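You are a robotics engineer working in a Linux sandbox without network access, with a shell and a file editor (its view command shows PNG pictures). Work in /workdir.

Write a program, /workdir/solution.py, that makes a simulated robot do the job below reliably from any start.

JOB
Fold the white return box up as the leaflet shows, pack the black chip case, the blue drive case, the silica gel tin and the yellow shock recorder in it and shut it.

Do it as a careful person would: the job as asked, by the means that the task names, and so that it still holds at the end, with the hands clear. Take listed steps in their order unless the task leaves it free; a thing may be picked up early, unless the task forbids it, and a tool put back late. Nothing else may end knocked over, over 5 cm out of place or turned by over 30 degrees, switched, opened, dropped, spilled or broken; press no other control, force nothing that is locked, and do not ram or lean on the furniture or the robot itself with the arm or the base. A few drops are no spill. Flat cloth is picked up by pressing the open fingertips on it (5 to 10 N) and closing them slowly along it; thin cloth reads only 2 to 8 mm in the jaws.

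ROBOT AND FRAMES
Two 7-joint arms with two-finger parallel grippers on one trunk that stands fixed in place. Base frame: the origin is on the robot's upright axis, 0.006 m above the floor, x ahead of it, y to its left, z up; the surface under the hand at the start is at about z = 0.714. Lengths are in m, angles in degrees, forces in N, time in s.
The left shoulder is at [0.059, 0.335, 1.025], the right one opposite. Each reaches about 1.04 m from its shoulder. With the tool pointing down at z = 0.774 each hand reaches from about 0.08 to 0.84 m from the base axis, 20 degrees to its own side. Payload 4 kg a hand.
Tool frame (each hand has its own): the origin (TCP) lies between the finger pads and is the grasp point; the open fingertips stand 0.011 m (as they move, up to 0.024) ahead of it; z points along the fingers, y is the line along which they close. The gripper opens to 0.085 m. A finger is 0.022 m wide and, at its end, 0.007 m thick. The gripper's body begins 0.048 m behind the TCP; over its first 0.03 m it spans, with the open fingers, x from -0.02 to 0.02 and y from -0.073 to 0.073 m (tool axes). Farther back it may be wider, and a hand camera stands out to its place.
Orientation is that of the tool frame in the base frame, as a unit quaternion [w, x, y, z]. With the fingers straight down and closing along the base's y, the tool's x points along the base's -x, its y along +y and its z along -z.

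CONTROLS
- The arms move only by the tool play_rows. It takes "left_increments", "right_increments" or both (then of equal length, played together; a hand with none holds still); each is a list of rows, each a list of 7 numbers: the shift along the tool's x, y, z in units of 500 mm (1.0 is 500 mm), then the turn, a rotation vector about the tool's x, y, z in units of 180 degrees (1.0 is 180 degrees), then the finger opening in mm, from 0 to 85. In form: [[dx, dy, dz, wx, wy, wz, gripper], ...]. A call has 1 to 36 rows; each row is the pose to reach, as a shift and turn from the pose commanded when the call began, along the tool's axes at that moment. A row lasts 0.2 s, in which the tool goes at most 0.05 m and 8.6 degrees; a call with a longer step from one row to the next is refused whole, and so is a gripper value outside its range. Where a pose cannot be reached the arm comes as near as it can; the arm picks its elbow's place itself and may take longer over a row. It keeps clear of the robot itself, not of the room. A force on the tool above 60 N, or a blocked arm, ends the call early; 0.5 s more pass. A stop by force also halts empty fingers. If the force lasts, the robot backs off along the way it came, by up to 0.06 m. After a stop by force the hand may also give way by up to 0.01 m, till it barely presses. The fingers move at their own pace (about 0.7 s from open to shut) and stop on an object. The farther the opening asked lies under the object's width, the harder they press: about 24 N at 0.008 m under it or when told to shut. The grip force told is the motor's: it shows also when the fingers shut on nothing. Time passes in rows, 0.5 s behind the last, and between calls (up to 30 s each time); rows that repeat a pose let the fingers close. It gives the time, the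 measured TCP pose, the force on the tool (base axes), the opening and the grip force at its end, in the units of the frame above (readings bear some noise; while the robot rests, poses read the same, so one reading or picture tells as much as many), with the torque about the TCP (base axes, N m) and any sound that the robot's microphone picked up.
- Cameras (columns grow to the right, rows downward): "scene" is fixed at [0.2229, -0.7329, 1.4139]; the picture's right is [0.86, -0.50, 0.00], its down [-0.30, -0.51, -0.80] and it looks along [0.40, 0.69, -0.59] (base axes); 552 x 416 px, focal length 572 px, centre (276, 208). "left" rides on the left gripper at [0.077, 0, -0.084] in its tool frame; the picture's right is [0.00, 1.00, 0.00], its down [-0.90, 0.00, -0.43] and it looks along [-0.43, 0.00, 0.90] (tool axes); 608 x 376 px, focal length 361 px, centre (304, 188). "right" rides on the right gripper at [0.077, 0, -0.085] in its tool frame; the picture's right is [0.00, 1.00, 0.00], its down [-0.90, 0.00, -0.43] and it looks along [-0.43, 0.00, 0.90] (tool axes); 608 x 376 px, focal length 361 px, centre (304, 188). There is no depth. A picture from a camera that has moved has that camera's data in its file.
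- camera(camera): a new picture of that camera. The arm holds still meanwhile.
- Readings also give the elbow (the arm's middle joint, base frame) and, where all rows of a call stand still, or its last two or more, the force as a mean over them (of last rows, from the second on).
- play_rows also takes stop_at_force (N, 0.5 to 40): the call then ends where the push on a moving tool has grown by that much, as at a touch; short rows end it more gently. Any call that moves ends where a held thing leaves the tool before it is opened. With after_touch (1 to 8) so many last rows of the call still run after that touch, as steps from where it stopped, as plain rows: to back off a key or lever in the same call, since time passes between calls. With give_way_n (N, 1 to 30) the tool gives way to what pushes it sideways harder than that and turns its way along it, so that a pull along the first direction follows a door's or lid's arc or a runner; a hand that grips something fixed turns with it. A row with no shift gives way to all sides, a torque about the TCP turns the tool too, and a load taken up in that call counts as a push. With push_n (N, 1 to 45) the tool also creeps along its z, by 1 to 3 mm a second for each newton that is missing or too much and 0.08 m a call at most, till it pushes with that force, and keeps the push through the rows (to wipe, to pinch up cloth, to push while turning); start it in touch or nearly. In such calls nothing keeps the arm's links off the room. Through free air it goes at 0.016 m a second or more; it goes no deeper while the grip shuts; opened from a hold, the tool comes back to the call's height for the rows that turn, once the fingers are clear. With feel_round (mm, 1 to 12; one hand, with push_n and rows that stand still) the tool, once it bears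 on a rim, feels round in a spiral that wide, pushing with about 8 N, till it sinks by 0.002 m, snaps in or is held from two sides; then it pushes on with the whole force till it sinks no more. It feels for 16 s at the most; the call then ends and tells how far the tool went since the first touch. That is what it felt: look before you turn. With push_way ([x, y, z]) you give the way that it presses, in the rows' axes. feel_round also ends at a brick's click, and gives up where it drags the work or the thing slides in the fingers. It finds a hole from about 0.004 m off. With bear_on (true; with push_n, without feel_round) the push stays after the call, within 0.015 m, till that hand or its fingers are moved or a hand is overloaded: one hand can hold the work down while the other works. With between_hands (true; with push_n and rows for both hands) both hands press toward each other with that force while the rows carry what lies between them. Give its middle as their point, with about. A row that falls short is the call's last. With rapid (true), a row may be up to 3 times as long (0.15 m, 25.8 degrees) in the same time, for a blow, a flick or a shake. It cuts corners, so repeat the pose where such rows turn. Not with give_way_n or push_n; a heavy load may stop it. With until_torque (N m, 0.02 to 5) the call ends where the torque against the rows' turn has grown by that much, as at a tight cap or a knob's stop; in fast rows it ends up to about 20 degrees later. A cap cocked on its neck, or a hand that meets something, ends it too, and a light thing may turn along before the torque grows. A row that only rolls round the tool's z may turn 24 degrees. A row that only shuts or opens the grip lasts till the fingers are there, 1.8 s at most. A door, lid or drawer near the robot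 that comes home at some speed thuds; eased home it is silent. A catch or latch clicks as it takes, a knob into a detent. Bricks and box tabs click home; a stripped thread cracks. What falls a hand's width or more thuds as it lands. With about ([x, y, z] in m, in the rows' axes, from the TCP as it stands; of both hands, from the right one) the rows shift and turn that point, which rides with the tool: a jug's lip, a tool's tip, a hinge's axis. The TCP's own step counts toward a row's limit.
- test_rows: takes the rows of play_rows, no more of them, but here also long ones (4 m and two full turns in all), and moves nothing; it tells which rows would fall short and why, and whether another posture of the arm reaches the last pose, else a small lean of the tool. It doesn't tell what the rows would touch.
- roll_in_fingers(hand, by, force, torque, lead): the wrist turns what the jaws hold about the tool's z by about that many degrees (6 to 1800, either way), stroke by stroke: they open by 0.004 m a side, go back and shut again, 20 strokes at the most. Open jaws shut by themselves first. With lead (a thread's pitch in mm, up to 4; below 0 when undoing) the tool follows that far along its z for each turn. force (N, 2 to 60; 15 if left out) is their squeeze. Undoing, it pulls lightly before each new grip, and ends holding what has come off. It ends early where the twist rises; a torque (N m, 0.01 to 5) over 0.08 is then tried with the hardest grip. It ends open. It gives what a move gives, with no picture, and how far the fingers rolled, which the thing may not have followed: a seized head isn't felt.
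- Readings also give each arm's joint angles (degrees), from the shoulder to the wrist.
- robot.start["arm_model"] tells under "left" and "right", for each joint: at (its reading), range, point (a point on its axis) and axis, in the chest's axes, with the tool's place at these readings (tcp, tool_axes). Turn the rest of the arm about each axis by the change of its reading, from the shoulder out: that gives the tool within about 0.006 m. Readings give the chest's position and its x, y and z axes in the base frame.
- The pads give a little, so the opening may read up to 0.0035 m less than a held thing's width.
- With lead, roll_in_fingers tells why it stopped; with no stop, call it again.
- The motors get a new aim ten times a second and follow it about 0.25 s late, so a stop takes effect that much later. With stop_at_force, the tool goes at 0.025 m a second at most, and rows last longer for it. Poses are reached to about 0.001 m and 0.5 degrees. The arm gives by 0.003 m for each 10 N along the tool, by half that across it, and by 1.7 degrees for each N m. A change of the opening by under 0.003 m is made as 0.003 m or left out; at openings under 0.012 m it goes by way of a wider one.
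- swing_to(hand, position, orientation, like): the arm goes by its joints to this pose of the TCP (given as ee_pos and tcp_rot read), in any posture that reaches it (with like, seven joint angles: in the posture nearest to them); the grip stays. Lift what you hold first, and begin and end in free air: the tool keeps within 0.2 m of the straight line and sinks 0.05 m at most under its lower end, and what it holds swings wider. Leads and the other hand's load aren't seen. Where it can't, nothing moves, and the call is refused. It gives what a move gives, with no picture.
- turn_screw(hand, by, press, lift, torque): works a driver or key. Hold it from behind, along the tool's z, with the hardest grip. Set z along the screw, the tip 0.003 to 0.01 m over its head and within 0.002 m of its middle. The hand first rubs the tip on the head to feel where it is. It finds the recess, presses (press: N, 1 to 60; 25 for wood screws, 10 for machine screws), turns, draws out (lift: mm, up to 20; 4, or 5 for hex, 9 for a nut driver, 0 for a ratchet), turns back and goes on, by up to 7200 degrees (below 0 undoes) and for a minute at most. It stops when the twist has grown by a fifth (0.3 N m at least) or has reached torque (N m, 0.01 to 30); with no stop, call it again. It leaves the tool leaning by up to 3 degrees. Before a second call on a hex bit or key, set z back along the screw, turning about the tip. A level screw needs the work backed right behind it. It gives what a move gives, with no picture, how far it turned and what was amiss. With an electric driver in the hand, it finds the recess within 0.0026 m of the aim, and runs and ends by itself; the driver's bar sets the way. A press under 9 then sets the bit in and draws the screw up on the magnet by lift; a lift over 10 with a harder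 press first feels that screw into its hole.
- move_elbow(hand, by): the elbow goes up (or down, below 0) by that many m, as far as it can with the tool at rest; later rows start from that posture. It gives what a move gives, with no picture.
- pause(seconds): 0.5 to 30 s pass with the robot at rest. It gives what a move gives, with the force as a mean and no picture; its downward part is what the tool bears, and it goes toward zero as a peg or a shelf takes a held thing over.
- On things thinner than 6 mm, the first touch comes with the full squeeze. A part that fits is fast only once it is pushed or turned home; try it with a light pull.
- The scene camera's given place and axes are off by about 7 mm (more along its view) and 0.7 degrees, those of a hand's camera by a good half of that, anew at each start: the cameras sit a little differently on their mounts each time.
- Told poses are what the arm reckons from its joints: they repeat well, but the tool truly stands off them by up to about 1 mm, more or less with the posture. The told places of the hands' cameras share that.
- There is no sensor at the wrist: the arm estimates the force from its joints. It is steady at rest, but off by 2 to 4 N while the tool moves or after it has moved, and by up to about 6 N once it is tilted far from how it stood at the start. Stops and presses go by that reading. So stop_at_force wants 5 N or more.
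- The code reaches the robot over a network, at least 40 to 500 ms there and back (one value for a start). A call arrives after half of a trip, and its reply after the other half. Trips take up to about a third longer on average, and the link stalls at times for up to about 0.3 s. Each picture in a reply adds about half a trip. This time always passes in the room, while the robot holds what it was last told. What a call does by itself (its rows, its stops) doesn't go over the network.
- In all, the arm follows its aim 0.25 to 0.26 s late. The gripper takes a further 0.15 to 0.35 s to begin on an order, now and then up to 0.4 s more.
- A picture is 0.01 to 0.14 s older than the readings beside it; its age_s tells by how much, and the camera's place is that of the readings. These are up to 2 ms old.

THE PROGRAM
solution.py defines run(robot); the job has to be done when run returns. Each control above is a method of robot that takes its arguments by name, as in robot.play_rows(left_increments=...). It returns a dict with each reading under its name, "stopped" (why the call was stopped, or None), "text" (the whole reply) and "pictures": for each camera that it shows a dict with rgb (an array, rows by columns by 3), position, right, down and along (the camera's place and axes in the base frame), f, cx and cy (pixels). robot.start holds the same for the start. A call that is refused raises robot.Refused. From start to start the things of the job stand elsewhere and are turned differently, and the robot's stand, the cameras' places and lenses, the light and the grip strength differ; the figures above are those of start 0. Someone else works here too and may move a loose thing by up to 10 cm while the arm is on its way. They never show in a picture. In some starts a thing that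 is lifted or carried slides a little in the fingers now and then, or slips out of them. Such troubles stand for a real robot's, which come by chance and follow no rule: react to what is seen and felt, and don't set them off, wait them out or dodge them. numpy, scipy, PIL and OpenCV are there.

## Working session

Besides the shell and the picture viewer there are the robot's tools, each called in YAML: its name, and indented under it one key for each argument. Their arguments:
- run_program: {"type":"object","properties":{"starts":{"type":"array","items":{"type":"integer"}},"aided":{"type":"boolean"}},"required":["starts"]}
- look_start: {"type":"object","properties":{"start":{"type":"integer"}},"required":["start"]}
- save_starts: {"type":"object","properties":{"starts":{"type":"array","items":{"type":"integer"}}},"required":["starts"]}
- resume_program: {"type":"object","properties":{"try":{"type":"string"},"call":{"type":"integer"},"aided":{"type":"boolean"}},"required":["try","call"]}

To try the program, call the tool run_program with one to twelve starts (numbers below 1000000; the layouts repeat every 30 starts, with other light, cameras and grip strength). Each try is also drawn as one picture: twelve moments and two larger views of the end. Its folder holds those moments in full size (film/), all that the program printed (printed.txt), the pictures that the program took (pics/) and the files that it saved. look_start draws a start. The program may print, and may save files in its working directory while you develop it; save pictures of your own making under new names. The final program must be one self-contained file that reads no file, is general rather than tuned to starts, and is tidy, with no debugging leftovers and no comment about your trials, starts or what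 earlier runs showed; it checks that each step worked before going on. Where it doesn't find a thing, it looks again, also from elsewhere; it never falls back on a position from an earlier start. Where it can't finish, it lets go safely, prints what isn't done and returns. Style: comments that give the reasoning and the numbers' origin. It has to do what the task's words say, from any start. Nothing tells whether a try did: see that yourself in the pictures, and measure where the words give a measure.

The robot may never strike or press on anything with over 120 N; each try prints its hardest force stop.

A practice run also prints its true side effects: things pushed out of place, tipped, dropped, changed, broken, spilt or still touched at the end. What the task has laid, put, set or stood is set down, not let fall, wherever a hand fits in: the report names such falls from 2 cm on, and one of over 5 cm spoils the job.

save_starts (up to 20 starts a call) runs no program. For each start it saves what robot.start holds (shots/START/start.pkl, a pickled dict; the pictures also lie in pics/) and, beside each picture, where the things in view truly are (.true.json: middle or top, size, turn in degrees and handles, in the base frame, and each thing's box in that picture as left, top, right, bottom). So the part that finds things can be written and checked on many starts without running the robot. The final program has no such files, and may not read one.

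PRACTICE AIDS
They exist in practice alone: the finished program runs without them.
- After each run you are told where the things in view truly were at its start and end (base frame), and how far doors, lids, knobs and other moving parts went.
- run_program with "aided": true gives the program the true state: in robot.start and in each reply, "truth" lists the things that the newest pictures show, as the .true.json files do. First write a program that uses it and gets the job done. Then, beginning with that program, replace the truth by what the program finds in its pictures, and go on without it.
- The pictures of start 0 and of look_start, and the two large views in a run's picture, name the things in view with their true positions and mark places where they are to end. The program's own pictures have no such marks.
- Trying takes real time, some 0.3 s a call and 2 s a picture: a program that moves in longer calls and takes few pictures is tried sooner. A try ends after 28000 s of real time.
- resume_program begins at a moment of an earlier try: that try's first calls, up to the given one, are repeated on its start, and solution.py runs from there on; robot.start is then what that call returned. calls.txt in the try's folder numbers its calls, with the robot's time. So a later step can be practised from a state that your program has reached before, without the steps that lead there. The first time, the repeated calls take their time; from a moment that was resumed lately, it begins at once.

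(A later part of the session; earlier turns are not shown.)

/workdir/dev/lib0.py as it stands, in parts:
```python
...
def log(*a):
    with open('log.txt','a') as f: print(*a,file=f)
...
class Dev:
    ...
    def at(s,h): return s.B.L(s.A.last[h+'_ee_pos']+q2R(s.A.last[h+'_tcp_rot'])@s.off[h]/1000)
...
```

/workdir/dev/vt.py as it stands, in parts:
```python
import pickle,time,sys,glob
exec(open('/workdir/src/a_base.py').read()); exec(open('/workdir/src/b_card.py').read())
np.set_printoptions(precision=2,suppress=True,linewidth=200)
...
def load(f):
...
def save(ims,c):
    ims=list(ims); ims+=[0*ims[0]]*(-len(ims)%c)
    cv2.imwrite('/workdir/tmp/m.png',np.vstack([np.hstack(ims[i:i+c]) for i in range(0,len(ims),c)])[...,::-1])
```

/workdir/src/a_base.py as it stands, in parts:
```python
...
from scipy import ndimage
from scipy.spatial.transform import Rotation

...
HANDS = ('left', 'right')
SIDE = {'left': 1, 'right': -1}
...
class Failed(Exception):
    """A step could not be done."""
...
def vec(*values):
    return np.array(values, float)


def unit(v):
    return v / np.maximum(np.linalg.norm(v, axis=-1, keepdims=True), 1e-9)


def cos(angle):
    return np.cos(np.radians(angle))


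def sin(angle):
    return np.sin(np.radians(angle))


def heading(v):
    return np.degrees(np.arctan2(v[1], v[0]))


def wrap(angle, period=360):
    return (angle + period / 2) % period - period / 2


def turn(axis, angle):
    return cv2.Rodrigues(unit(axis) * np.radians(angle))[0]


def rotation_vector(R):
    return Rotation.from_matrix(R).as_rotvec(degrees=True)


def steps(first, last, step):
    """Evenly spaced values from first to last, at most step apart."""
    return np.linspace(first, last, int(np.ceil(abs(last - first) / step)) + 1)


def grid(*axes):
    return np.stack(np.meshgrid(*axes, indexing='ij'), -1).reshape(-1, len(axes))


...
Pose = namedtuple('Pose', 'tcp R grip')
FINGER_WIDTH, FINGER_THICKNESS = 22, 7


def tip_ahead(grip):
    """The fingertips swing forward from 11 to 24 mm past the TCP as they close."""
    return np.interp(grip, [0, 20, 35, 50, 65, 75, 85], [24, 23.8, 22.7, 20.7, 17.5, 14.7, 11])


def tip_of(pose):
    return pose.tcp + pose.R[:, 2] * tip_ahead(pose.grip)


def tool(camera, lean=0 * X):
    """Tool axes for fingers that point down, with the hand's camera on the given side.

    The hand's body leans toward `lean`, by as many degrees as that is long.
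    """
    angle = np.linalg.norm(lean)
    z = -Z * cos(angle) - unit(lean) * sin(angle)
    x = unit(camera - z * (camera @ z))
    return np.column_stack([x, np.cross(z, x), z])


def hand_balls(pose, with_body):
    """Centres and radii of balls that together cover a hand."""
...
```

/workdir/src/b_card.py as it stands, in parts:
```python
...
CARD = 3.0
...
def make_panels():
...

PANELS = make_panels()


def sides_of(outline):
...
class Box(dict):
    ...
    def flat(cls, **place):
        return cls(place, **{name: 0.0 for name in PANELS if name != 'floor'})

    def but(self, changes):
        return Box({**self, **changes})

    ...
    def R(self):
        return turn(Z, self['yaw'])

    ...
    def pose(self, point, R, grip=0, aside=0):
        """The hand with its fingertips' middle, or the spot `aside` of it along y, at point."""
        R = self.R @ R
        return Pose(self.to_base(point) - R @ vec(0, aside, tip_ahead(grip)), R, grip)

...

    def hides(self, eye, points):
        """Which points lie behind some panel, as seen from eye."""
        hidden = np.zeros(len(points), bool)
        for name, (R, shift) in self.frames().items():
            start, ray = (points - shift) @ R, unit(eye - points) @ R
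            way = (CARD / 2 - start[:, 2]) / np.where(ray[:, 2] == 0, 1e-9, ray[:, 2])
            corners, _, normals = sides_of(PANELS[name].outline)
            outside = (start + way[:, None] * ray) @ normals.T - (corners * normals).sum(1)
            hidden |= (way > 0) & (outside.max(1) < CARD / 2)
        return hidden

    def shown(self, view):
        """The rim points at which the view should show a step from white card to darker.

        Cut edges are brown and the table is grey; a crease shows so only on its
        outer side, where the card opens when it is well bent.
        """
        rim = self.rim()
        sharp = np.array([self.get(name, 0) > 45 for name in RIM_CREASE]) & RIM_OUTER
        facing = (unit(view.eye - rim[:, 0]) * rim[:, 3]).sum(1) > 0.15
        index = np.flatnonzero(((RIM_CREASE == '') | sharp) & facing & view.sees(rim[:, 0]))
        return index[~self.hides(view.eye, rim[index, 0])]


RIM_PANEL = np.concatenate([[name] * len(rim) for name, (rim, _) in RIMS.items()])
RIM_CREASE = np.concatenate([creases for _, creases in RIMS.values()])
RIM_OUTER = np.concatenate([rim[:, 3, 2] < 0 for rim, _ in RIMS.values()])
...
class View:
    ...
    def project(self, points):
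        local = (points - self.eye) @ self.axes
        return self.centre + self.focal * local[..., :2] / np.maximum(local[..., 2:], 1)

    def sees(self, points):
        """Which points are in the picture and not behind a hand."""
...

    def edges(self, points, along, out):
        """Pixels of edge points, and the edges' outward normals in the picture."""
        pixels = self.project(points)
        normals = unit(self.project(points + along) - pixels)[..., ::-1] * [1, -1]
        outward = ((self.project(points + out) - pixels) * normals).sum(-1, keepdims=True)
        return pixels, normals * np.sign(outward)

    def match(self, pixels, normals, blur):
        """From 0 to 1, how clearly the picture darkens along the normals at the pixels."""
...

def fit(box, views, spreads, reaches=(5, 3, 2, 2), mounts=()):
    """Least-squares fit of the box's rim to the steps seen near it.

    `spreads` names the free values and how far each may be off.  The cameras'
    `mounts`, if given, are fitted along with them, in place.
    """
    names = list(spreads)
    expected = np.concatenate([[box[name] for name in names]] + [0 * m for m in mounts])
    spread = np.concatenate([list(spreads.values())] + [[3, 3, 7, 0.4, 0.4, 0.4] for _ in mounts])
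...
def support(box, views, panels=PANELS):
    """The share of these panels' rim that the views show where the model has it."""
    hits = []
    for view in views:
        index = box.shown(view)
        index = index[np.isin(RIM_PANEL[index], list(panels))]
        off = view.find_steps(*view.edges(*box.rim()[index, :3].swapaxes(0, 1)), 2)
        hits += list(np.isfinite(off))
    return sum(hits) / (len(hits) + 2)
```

View /workdir/tmp/m.png

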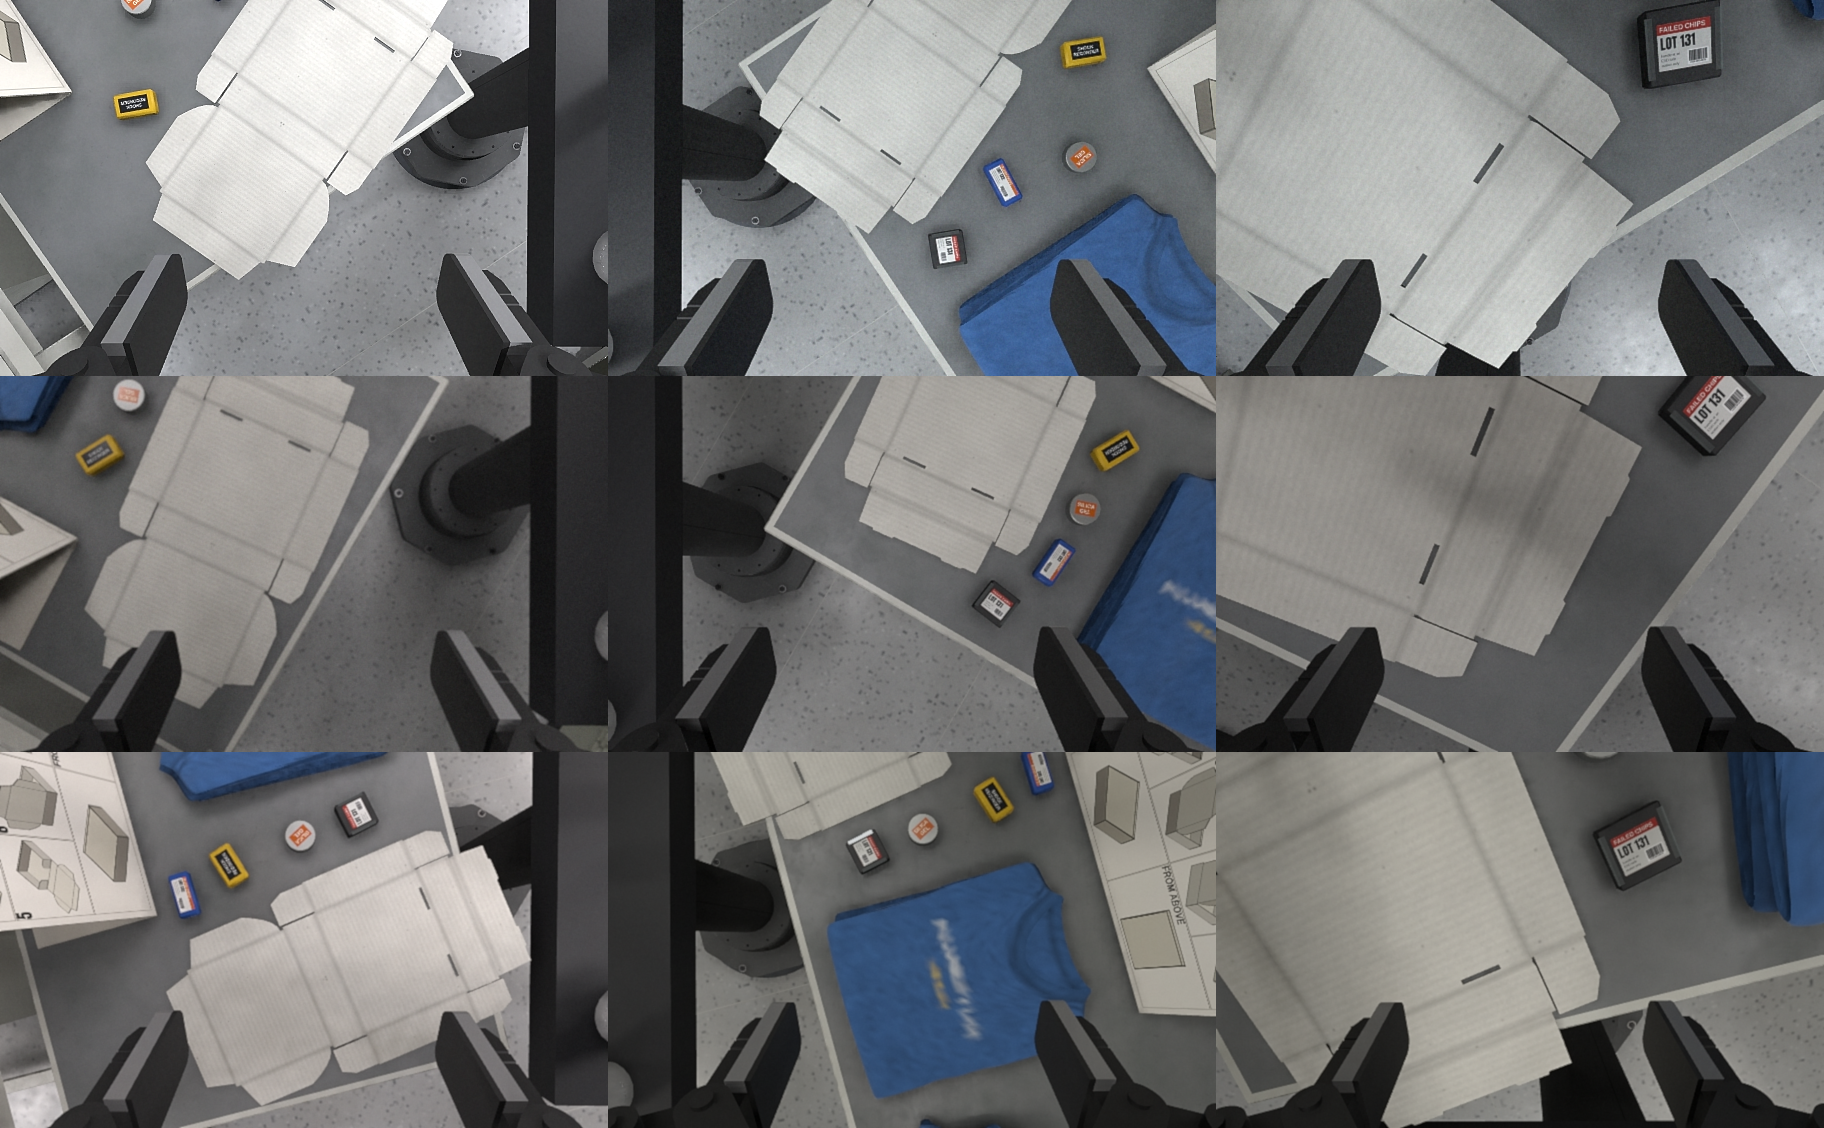

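```bash
cd /workdir && cat > dev/t4.py <<'E'
exec(open('dev/vt.py').read())
ims=[]
N=['black chip case','blue drive case','silica gel tin','yellow shock recorder']
rows={n:[] for n in N}
for f in sorted(glob.glob('runs/049*/data.pkl')):
    V,M,T,th=load(f)
    b=fit(T,V,dict(x=20,y=20,z=20,yaw=5),(8,6,3,2,2),list(M.values()))
    for n in N:
        c=vec(*th[n]['centre'])*1e3+8.5*Z; R=turn(Z,th[n]['yaw'])
        vs=[v for v in V if v.sees(c+grid([-25,25],[-25,25],[0])).all()]
        if not vs: rows[n].append(np.zeros((200,200,3),'u1')); continue
        v=min(vs,key=lambda v:np.linalg.norm(v.eye-c))
        P=c+grid(np.arange(-50,50,.5),np.arange(-50,50,.5),[0])@R.T
        px=v.project(P).astype('f4').reshape(200,200,2); im=cv2.remap(v.rgb,px,None,cv2.INTER_CUBIC).clip(0,255)
        hsv=cv2.cvtColor(im,cv2.COLOR_RGB2HSV)[40:160,40:160]; m=(hsv[...,1]>.45)&(hsv[...,2]>50)
        print(n[:6],np.percentile(wrap(hsv[m][:,0]),[15,50,85]) if m.any() else '',np.percentile(hsv[...,1],97).round(2),end=' ')
        im[::20,::2]=(0,255,0); im[::2,::20]=(0,255,0)
        rows[n].append(im.astype('u1'))
    print()
save(sum(rows.values(),[]),8)
E
python3 dev/t4.py
```

```text
black  [-3.24 -1.67 -0.63] 0.38 blue d [-138.69 -137.54 -134.65] 0.74 silica [17.98 21.45 24.3 ] 0.71 yellow [46.68 47.6  48.28] 0.77 
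black  [4.55 5.7  7.2 ] 0.49 blue d [-139.09 -137.95 -130.18] 0.66 silica [17.66 19.81 21.69] 0.69 yellow [40.55 42.75 43.42] 0.79 
black  [0.72 2.23 3.19] 0.46 blue d [-137.99 -136.55 -133.66] 0.67 silica [16.9  19.6  21.89] 0.69 yellow [42.52 44.11 44.88] 0.8 
black  [1.94 2.85 3.87] 0.47 blue d [-135.68 -134.37 -131.92] 0.57 silica [17.86 19.48 21.16] 0.79 yellow [40.42 42.51 43.36] 0.8 
black  [2.91 3.88 5.55] 0.48 blue d [-136.74 -135.19 -129.61] 0.64 silica [16.11 17.97 19.93] 0.56 yellow [41.12 43.2  44.03] 0.77 
black  [1.46 2.03 2.56] 0.43 blue d [-135.48 -133.59 -128.95] 0.57 silica [18.34 19.83 21.55] 0.79 yellow [42.11 44.09 44.77] 0.83 
black  [-1.77  0.48  1.69] 0.44 blue d [-137.14 -135.8  -130.47] 0.65 silica [18.78 21.33 24.12] 0.72 yellow [44.18 45.42 46.04] 0.83 
blue d [-139.14 -137.57 -133.78] 0.74 silica [20.41 22.04 22.93] 0.82 yellow [43.52 44.53 45.43] 0.93 
```

View /workdir/tmp/m.png

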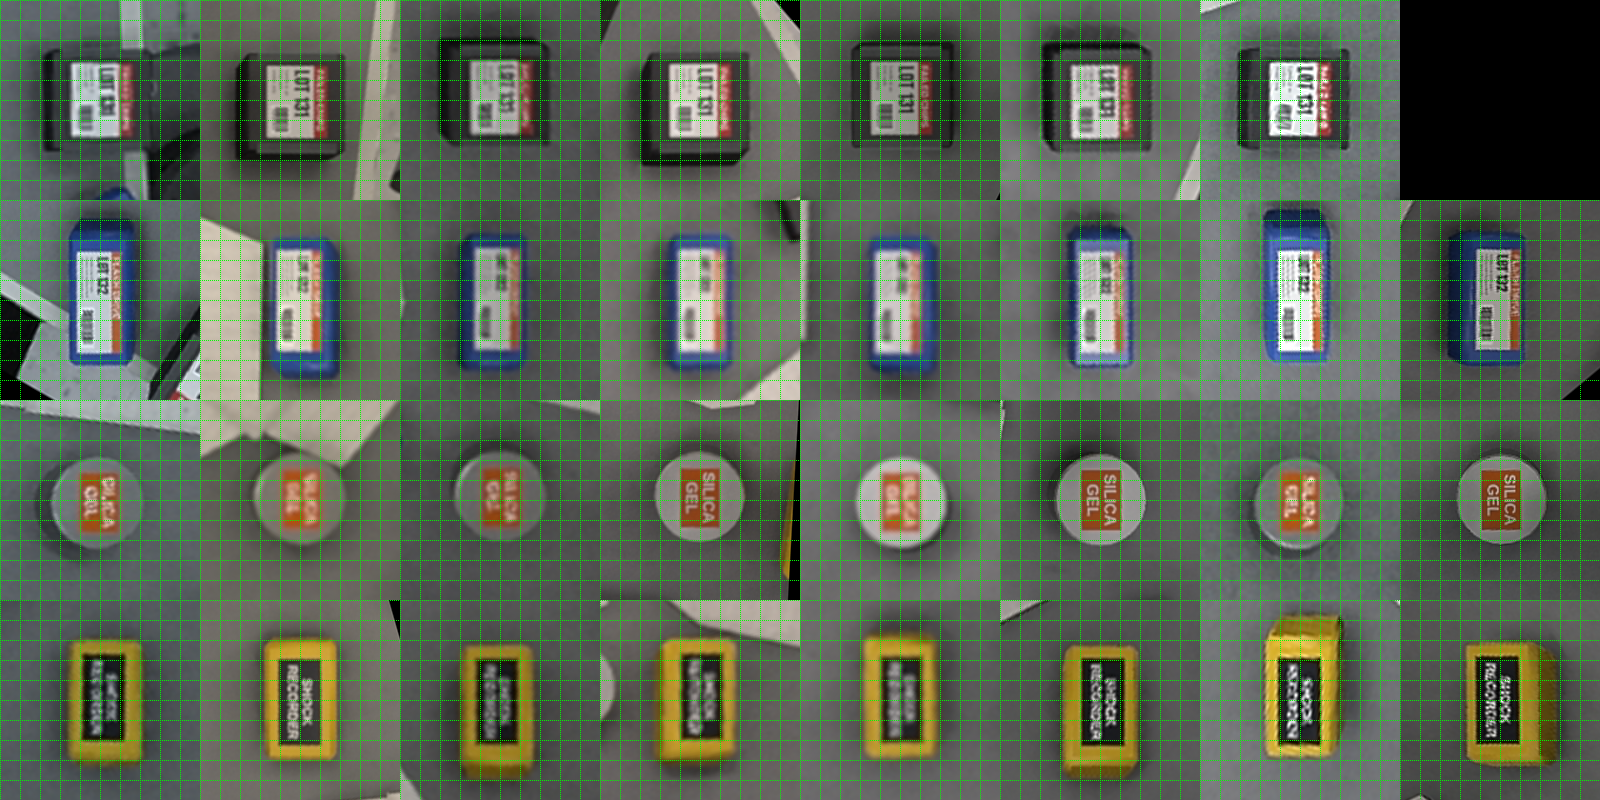

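```bash
cd /workdir && python3 - <<'E'
import re
s=open('src/b_card.py').read()
s=s.replace('''    def edges(self, points, along, out):''','''    def from_above(self, points):
        """The colours at a grid of points, and which of the points are seen."""
        pixels = self.project(points).astype(np.float32)
        return cv2.remap(self.rgb, pixels, None, cv2.INTER_LINEAR), self.sees(points)

    def edges(self, points, along, out):''')
open('src/b_card.py','w').write(s)
E
cat > src/c_scene.py <<'E'
# -------------------------------------------------------- the parts, the table

# face: rectangles (colour, length, width, shift across), each painted over the one before
# spot: where in the box the part goes, clear of the walls, the wings and the flap
Part = namedtuple('Part', 'length width face spot')
PART_HEIGHT = 17
PARTS = {
    'black chip case': Part(51, 51, [('dark', 51, 51, 0), ('light', 37, 32, 0), ('red', 37, 6, 13)],
                            (-30, 42)),
    'blue drive case': Part(68, 32, [('plain', 76, 40, 0), ('blue', 68, 32, 0), ('plain', 51, 23, 0)],
                            (36, 42)),
    'silica gel tin': Part(46, 46, [('plain', 38, 30, 0), ('orange', 30, 19, 0)], (-30, -42)),
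    'yellow shock recorder': Part(60, 36, [('plain', 68, 44, 0), ('yellow', 60, 36, 0),
                                           ('plain', 43, 21, 0)], (36, -42)),
}
HUES = {'red': (2, 10), 'orange': (20, 10), 'yellow': (44, 12), 'blue': (224, 20)}
Sighting = namedtuple('Sighting', 'score at yaw')


def level_square(middle, half, step):
    ticks = steps(-half, half, step)
    return middle + grid(ticks, ticks, [0]).reshape(len(ticks), len(ticks), 3)


def colours_of(rgb, step):
    """For each colour's name, how well each pixel (step mm wide) answers to it, from 0 to 1."""
    hue, saturation, value = cv2.split(cv2.cvtColor(rgb + 3, cv2.COLOR_RGB2HSV))
    vivid = np.clip((saturation - 0.24) / 0.2, 0, 1)
    colours = {name: vivid * np.clip(2.5 - 2 * abs(wrap(hue - middle)) / width, 0, 1)
               for name, (middle, width) in HUES.items()}
    light = np.clip((value / ndimage.maximum_filter(value, int(30 / step)) - 0.45) / 0.2, 0, 1)
    return {**colours, 'plain': 1 - vivid, 'light': light * (1 - vivid), 'dark': 1 - light}


def match_face(part, view, middle, half, step, yaws):
    """The best sighting of the part's top in a level square round middle."""
    points = level_square(middle, half, step)
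    rgb, seen = view.from_above(points)
    colours = colours_of(rgb, step)
    best = Sighting(0, middle, 0)
    for yaw in yaws:
        along, across, _ = np.moveaxis(level_square(0, 42, step) @ turn(Z, yaw), 2, 0)
        taken, score = np.zeros(along.shape, bool), 1
        for colour, length, width, shift in part.face[::-1]:
            zone = (abs(along) < length / 2) & (abs(across - shift) < width / 2) & ~taken
            taken |= zone
            score = score * abs(cv2.filter2D(colours[colour] * seen, -1, zone / zone.sum(),
                                             borderType=cv2.BORDER_CONSTANT)) ** (1 / len(part.face))
        if score.max() > best.score:
            best = Sighting(score.max(), points.reshape(-1, 3)[score.argmax()], yaw)
    return best


def find_part(part, views, middle, half):
    """Where the views show the part's top, which is level with middle; None if nowhere."""
    sightings = []
    for view in views:
        rough = match_face(part, view, middle, half, 3, range(0, 360, 15))
        sightings.append(match_face(part, view, rough.at, 54, 1, rough.yaw + steps(-12, 12, 2)))
    best = max(sightings, key=lambda sighting: sighting.score)
    return best if best.score > 0.66 else None


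class Table:
    """The table's near and left edges, and whatever else lies on it round the flat blank."""

    STEP = 3

    def __init__(self, box, views, sightings):
        self.points = level_square(box.origin, 600, self.STEP)
        flat = self.points.reshape(-1, 3)
        known = box.hides(box.origin + 1e6 * Z, flat).reshape(self.points.shape[:2])
        known = ndimage.binary_dilation(known, iterations=3)
        pictures = [view.from_above(self.points) for view in views]
        pictures = [(rgb, seen & ~known) for rgb, seen in pictures]
        self.edges = self.find_edges(box, pictures)
        for sighting in sightings:
            known |= np.linalg.norm((self.points - sighting.at)[..., :2], axis=2) < 60
        top = (self.margin(self.points) > 25) & ~known
        taken = np.zeros(top.shape, bool)
        for rgb, seen in pictures:
            grey = rgb.mean(2)
            unlike = (colours_of(rgb, self.STEP)['plain'] < 0.3) | (grey > 1.6 * np.median(grey[seen & top]))
            taken |= ndimage.binary_opening(unlike & seen & top, iterations=3)
        self.free = self.STEP * ndimage.distance_transform_edt(~taken)

    def find_edges(self, box, pictures):
        """(outward normal, distance) of two white rims at right angles to each other."""
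        ridges = []
        for rgb, seen in pictures:
            level = np.log(rgb.mean(2) + 5)
            ridge = level - ndimage.grey_opening(level, 9)
            ridges.append(self.points[(ridge > 0.15) & ndimage.binary_erosion(seen, iterations=2)])
        ridges = np.concatenate(ridges) - box.origin

        def best_line(angle):
            normal = turn(Z, angle) @ X
            counts, limits = np.histogram(ridges @ normal, steps(0, 600, 2))
            counts = np.convolve(counts, [-0.5] * 6 + [1] * 6 + [-0.5] * 6, 'same')
            return counts.max(), (normal, box.origin @ normal + limits[counts.argmax()] + 6)

        corners = [(best_line(angle + 90), best_line(angle + 180))
                   for angle in box['yaw'] + steps(-45, 45, 0.5)]
        return [edge for _, edge in max(corners, key=lambda pair: pair[0][0] + pair[1][0])]

    def margin(self, points):
        """How far the points lie inside the table's edges."""
        return np.min([distance - points @ normal for normal, distance in self.edges], 0)

    def clearance(self, points):
        """How far the points lie from things that are not part of the job."""
        cells = np.rint((points - self.points[0, 0])[..., :2] / self.STEP).astype(int)
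        return self.free[tuple(np.moveaxis(np.clip(cells, 0, len(self.free) - 1), -1, 0))]


E
cat > dev/t5.py <<'E'
exec(open('dev/vt.py').read()); exec(open('src/c_scene.py').read())
ims=[]
for f in sorted(glob.glob('runs/049*/data.pkl')):
    V,M,T,th=load(f)
    b=fit(T,V,dict(x=20,y=20,z=20,yaw=5),(8,6,3,2,2),list(M.values())); t0=time.time()
    S={n:find_part(p,V[2:4],b.origin+17*Z,480) for n,p in PARTS.items()}; t1=time.time()
    for n,s in S.items(): print(n[:5],s and ('%.2f'%s.score,(s.at-vec(*th[n]['centre'])*1e3)[:2].round().tolist(),int(wrap(s.yaw-th[n]['yaw'],180))),end=' ')
    tb=Table(b,V[2:4],[s for s in S.values() if s]); print('%.1f %.1f'%(t1-t0,time.time()-t1))
    im=np.zeros(tb.points.shape,'f4')
    for v in V[2:4]:
        c,m=v.from_above(tb.points); im[m]=c[m]
    im[abs(tb.margin(tb.points))<1.6]=(255,0,0); im[(tb.free>0)&(tb.free<4)]=(0,255,0)
    ims.append(im[::-1,::-1].astype('u1'))
save(ims,4)
E
python3 dev/t5.py
```

```text
black ('0.79', [-1.0, -0.0], 3) blue  ('0.85', [0.0, -0.0], 0) silic ('0.86', [-1.0, -1.0], 1) yello ('0.80', [-2.0, -2.0], 0) 3.4 0.5
black ('0.95', [0.0, 0.0], -1) blue  ('0.83', [0.0, 1.0], 0) silic ('0.89', [0.0, 0.0], 0) yello ('0.76', [1.0, 0.0], 1) 3.4 0.4
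black ('0.90', [-0.0, 2.0], 1) blue  ('0.81', [-2.0, 1.0], 0) silic ('0.90', [-1.0, 1.0], 0) yello ('0.76', [-2.0, -0.0], 3) 3.5 0.5
black ('0.92', [0.0, 1.0], -1) blue  ('0.83', [1.0, -0.0], -1) silic ('0.91', [0.0, 2.0], -1) yello ('0.75', [0.0, 2.0], 1) 3.6 0.5
black ('0.91', [0.0, 2.0], -1) blue  ('0.81', [-2.0, 2.0], 0) silic ('0.89', [0.0, 1.0], 0) yello ('0.76', [-2.0, 2.0], 2) 3.5 0.5
black ('0.89', [-1.0, 1.0], -1) blue  ('0.79', [0.0, -1.0], 1) silic ('0.89', [0.0, 1.0], 2) yello ('0.78', [-1.0, -1.0], 0) 3.6 0.4
black ('0.82', [-1.0, 1.0], -1) blue  ('0.86', [-1.0, 1.0], 0) silic ('0.89', [-1.0, -0.0], -1) yello ('0.76', [-2.0, 2.0], -1) 3.7 0.5
black None blue  ('0.86', [1.0, 2.0], 0) silic ('0.93', [1.0, -0.0], 2) yello ('0.76', [-2.0, 2.0], 2) 3.6 0.5
```

View /workdir/tmp/m.png

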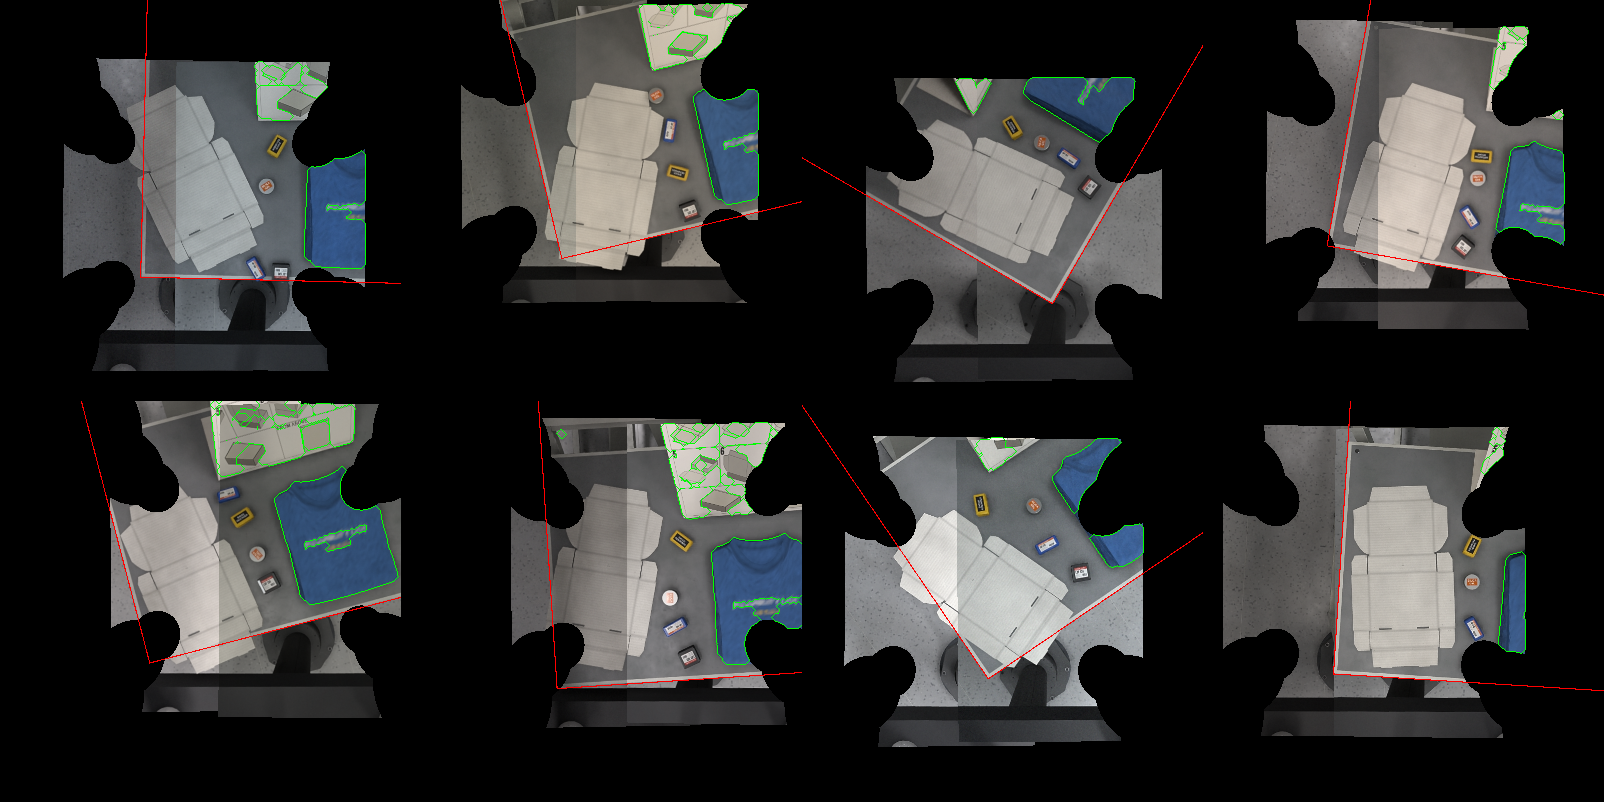

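```bash
cd /workdir && python3 - <<'E'
s=open('src/a_base.py').read()
s=s.replace('''def steps(first''','''def arc(outward, angle):
    """The level direction `outward`, raised by the angle."""
    return outward * cos(angle) + Z * sin(angle)


def level(v):
    return v * [1, 1, 0]


def excess(value):
    return np.maximum(value, 0)


def steps(first''')
s=s.replace('''FINGER_WIDTH, FINGER_THICKNESS = 22, 7
''','''FINGER_WIDTH, FINGER_THICKNESS = 22, 7
OPEN = 85
''')
s=s.replace('''def tool(camera,''','''def shifted(pose, by):
    return pose._replace(tcp=pose.tcp + by)


def regripped(pose, grip):
    """The pose with another opening and the fingertips as far ahead as before."""
    return Pose(tip_of(pose) - pose.R[:, 2] * tip_ahead(grip), pose.R, grip)


def dip(R):
    """How far the lower corner of a leaning fingertip lies below its middle."""
    return FINGER_WIDTH / 2 * abs(R[2, 0])


def tool(camera,''')
open('src/a_base.py','w').write(s)
s=open('src/b_card.py').read()
s=s.replace('''    def hides(self, eye''','''    def gap(self, poses):
        """The least distance between a hand at any of the poses and the card's raised rims."""
        rim = self.rim()[::2, 0]
        rim = rim[rim[:, 2] > self['z'] + 2 * CARD]
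        return min((cdist(rim, balls) - radii).min(initial=100)
                   for balls, radii in (hand_balls(pose, with_body=True) for pose in poses))

    def hides(self, eye''')
s=s.replace('''def fit(box,''','''def search_angle(box, views, name, angles):
    """The box with that crease at the one of the angles that the views bear out best."""
    def score(angle):
        trial, total = box.but({name: angle}), 0
        for view in views:
            rim = trial.rim()[trial.shown(view, [name])]
            total += (view.match(*view.edges(*rim[:, :3].swapaxes(0, 1)), 1.2) - 0.25).sum()
        return total - 0.01 * abs(angle - box[name])

    return box.but({name: max(angles, key=score)})


def fit(box,''')
s=s.replace("def shown(self, view):","def shown(self, view, panels=PANELS):")
s=s.replace('''        index = np.flatnonzero(((RIM_CREASE == '') | sharp) & facing & view.sees(rim[:, 0]))
        return index[~self.hides(view.eye, rim[index, 0])]''','''        index = np.flatnonzero(((RIM_CREASE == '') | sharp) & facing & np.isin(RIM_PANEL, list(panels)))
        return index[view.sees(rim[index, 0]) & ~self.hides(view.eye, rim[index, 0])]''')
s=s.replace('''        index = box.shown(view)
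        index = index[np.isin(RIM_PANEL[index], list(panels))]
''','''        index = box.shown(view, panels)
''')
s=s.replace("sharp = np.array([self.get(name, 0) > 45 for name in RIM_CREASE]) & RIM_OUTER","sharp = np.isin(RIM_CREASE, [name for name in CREASES if self[name] > 45]) & RIM_OUTER")
s=s.replace("PANELS = make_panels()\n","PANELS = make_panels()\nCREASES = list(PANELS)[1:]\n").replace("{name: 0.0 for name in PANELS if name != 'floor'}","dict.fromkeys(CREASES, 0.0)")
open('src/b_card.py','w').write(s)
s=open('src/a_base.py').read().replace("from scipy.spatial.transform","from scipy.spatial.distance import cdist\nfrom scipy.spatial.transform"); open('src/a_base.py','w').write(s)
s=open('src/c_scene.py').read().replace("rgb + 3,","rgb + 10,").replace("level = np.log(rgb.mean(2) + 5)\n            ridge = level - ndimage.grey_opening(level, 9)","bright = np.log(rgb.mean(2) + 5)\n            ridge = bright - ndimage.grey_opening(bright, 9)"); open('src/c_scene.py','w').write(s)
E
cat > src/d_arms.py <<'E'
# ------------------------------------------------------------------- the arms

SHOULDER = {hand: vec(59, 335 * k, 1025) for hand, k in SIDE.items()}
WRIST = 310                 # from the TCP back to the wrist, by the arm's model
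REACH = 735                 # from the shoulder to the wrist with the elbow straight
CAMERA = vec(77, 0, -84)    # the hand's camera in tool axes
CAMERA_TILT = 25.5


def stretch(hand, pose):
    return np.linalg.norm(pose.tcp - WRIST * pose.R[:, 2] - SHOULDER[hand])


def lean_and_roll(hand, pose):
    """The tool's lean as a rotation vector, and its camera's heading once it stands upright.

    The last joint ends where the camera points at the elbow, about 20 degrees
    outside the shoulder, so the heading is counted from the opposite side.
    """
    lean = unit(np.cross(-Z, pose.R[:, 2])) * np.arccos(np.clip(-pose.R[2, 2], -1, 1))
    middle = heading(pose.tcp - SHOULDER[hand]) - 20 * SIDE[hand]
    return lean, middle + wrap(heading(pose.R[:, 0] @ cv2.Rodrigues(lean)[0]) - middle)


def crossing(hand, first, last):
    """Poses along a straight line, rolling the way that the last joint allows."""
    (lean, roll), (last_lean, last_roll) = lean_and_roll(hand, first), lean_and_roll(hand, last)
    count = 2 + int(max(abs(last_roll - roll) / 60, np.linalg.norm(last.tcp - first.tcp) / 90))
    return [Pose(first.tcp + t * (last.tcp - first.tcp),
                 cv2.Rodrigues(lean + t * (last_lean - lean))[0]
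                 @ turn(Z, roll + t * (last_roll - roll)) @ tool(X),
                 last.grip if t else first.grip) for t in np.linspace(0, 1, count)]


class Arms:
    """Moves the hands.  `at` holds their measured poses, `aim` the commanded ones.

    The arms are soft (about 2 N a mm downward), so a steady push is an aim
    that lies some millimetres inside the work.
    """

    def __init__(self, robot):
        self.robot = robot
        self.take(robot.start)
        self.aim = dict(self.at)

    def take(self, reply):
        self.at = {hand: Pose(1000 * np.array(reply[hand + '_ee_pos']),
                              Rotation.from_quat(np.roll(reply[hand + '_tcp_rot'], -1)).as_matrix(),
                              np.clip(1000 * reply[hand + '_gripper_width'], 0, OPEN))
                   for hand in HANDS}
        self.force = {hand: np.array(reply[hand + '_wrist_force']) for hand in HANDS}

    def adopt(self, hand):
        self.aim[hand] = self.at[hand]._replace(grip=self.aim[hand].grip)

    def rows(self, paths):
        def row(aim, pose):
            return vec(*(pose.tcp - aim.tcp) @ aim.R / 500, *rotation_vector(aim.R.T @ pose.R) / 180,
                       pose.grip).tolist()

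        return {hand + '_increments': [row(self.aim[hand], pose) for pose in path[:36]]
                for hand, path in paths.items()}

    def can(self, hand, path):
        sample = [path[int(k)] for k in np.unique(np.linspace(0, len(path) - 1, 36).round())]
        return 'fall short' not in self.robot.test_rows(**self.rows({hand: sample}))['text']

    def fill_in(self, paths, step):
        """The paths cut into rows of at most step mm and 8 degrees, in time with each other."""
        filled = {hand: [self.aim[hand]] for hand in paths}
        for goals in zip(*paths.values()):
            legs = [(path, path[-1], goal, rotation_vector(path[-1].R.T @ goal.R))
                    for path, goal in zip(filled.values(), goals)]
            count = 1 + int(max(max(np.linalg.norm(goal.tcp - first.tcp) / step, np.linalg.norm(swing) / 8)
                                for _, first, goal, swing in legs))
            for path, first, goal, swing in legs:
                path += [Pose(first.tcp + t * (goal.tcp - first.tcp),
                              first.R @ turn(swing, t * np.linalg.norm(swing)), goal.grip)
                         for t in np.arange(1, count + 1) / count]
        return {hand: path[1:] for hand, path in filled.items()}

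    def move(self, paths, step=40, carrying=False, **options):
        """Moves the hands through their paths, at most step mm in each 0.2 s.

        The robot also reports a lost load when card slides off an empty
        finger, which is a failure only when something is being carried.
        """
        while all(paths.values()):
            paths = self.fill_in(paths, step)
            reply = self.robot.play_rows(**self.rows(paths), **options)
            self.take(reply)
            trouble = reply['stopped'] or ('out of reach' if 'out of reach' in reply['text'] else '')
            row = re.search(r'row (\d+)', trouble)
            done = int(row.group(1)) if row else 36
            for hand, path in paths.items():
                self.aim[hand] = path[:done][-1]
                if trouble:
                    self.adopt(hand)
            if trouble and (carrying or 'left the tool' not in trouble):
                raise Failed(trouble)
            paths = {hand: path[done - bool(trouble):] for hand, path in paths.items()}

    def grip(self, hand, width):
        self.move({hand: [self.aim[hand]._replace(grip=width)] * 3})

    def swing(self, hand, pose):
        """Goes to the pose in a posture with the elbow high."""
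        self.take(self.robot.swing_to(
            hand=hand, position=(pose.tcp / 1000).tolist(), like=[-20, 25, -50, 65, 20, 80, 50],
            orientation=np.roll(Rotation.from_matrix(pose.R).as_quat(), 1).tolist()))
        self.adopt(hand)

    def wait(self, seconds):
        self.take(self.robot.pause(seconds=seconds))


E
grep -h "stopped" runs/*/log.txt | cut -c1-260 | sort | uniq | tail -8; head -5 runs/048_start7/calls.txt; grep -h "click" runs/03[2-6]*/log.txt | cut -c1-200; sed -n 1,75p runs/029_start7/log.txt | cut -c1-150 | head -5; ls runs | head -32 | tr '\n' ' '
```

```text
{'stopped': None, 'text': 'left hand would fall short: row 4 (row 4: joint 4 at its end (1 is at the shoulder); short by 0.5 m and 60.0 degrees; no clear posture reaches the last pose from here)', 'left hand would fall short': 'row 4 (row 4: joint 4 at its end
{'stopped': None, 'text': 'left hand would fall short: row 4 (row 4: joint 4 at its end (1 is at the shoulder); short by 0.562 m and 67.0 degrees; no clear posture reaches the last pose from here)', 'left hand would fall short': 'row 4 (row 4: joint 4 at its e
{'stopped': None, 'text': 'left hand would fall short: row 4 (row 4: joint 4 at its end (1 is at the shoulder); short by 0.615 m and 74.0 degrees; no clear posture reaches the last pose from here)', 'left hand would fall short': 'row 4 (row 4: joint 4 at its e
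{'stopped': None, 'text': 'left hand would fall short: row 4, 5 (row 4: the arm would meet the other arm; short by 0.028 m and 0.0 degrees; no clear posture reaches the last pose from here; it does with the tool turned by [-11.0, 11.0, 0.0] degrees about the b
{'stopped': None, 'text': 'left hand would fall short: row 4, 5 (row 4: the arm would meet the other arm; short by 0.029 m and 0.0 degrees; no clear posture reaches the last pose from here; it does with the tool turned by [-11.0, 11.0, 0.0] degrees about the b
{'stopped': None, 'text': 'left hand would fall short: row 4, 5 (row 4: the arm would meet the other arm; short by 0.031 m and 0.0 degrees; no clear posture reaches the last pose from here; it does with the tool turned by [-11.0, 11.0, 0.0] degrees about the b
{'stopped': None, 'text': 'left hand would fall short: row 4, 5 (row 4: the arm would meet the other arm; short by 0.032 m and 0.0 degrees; no clear posture reaches the last pose from here; it does with the tool turned by [-11.0, 11.0, 0.0] degrees about the b
{'stopped': None, 'text': 'right hand would fall short: row 14, 15, 16, 17, 18, 19, 20, 21, 22, 23, 24 (row 14: joint 4 at its end (1 is at the shoulder); short by 0.009 m and 0.0 degrees; no clear posture reaches the last pose from here)', 'right hand would f
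1 3.8 s play_rows
2 5.2 s play_rows
3 5.9 s play_rows
4 9.1 s play_rows
5 11.0 s play_rows
242s  r:[-82.0 -54.8 56.6] F[-4 -2 24] g0  ['heard: click, click']
resume 142.5 142.5
145s  r:[-173.9 -0.6 28.8] F[-8 -0 1] g31 box[0 0 2]0/0 IW=24 WT=20 LBE=76 FW=4 LS=87 LFE=76 RFE=78 RBE=76 RS=87  
148s  r:[-65.7 -0.3 87.0] F[-4 0 1] g30 IW=17 WT=16 LS=82 FW=91 LFE=92 RFE=92 RS=83  
157s wait  
159s  r:[-149.9 0.0 68.6] F[1 -1 -1] g30 IW=10 WT=7 FW=51 LFE=81 RFE=82  
003_start7 004_start7 005_start7 006_start7 007_start7 008_start7 009_start7 010_start7 011_start7 012_start7 013_start7 014_start7 015_start7 016_start7 017_start7 018_start7 019_start7 020_start7 021_start7 022_start7 023_start7 024_start7 025_start7 026_start7 027_start7 028_start7 029_start7 030_start7 031_start7 032_start7 033_start7 034_start7 
```

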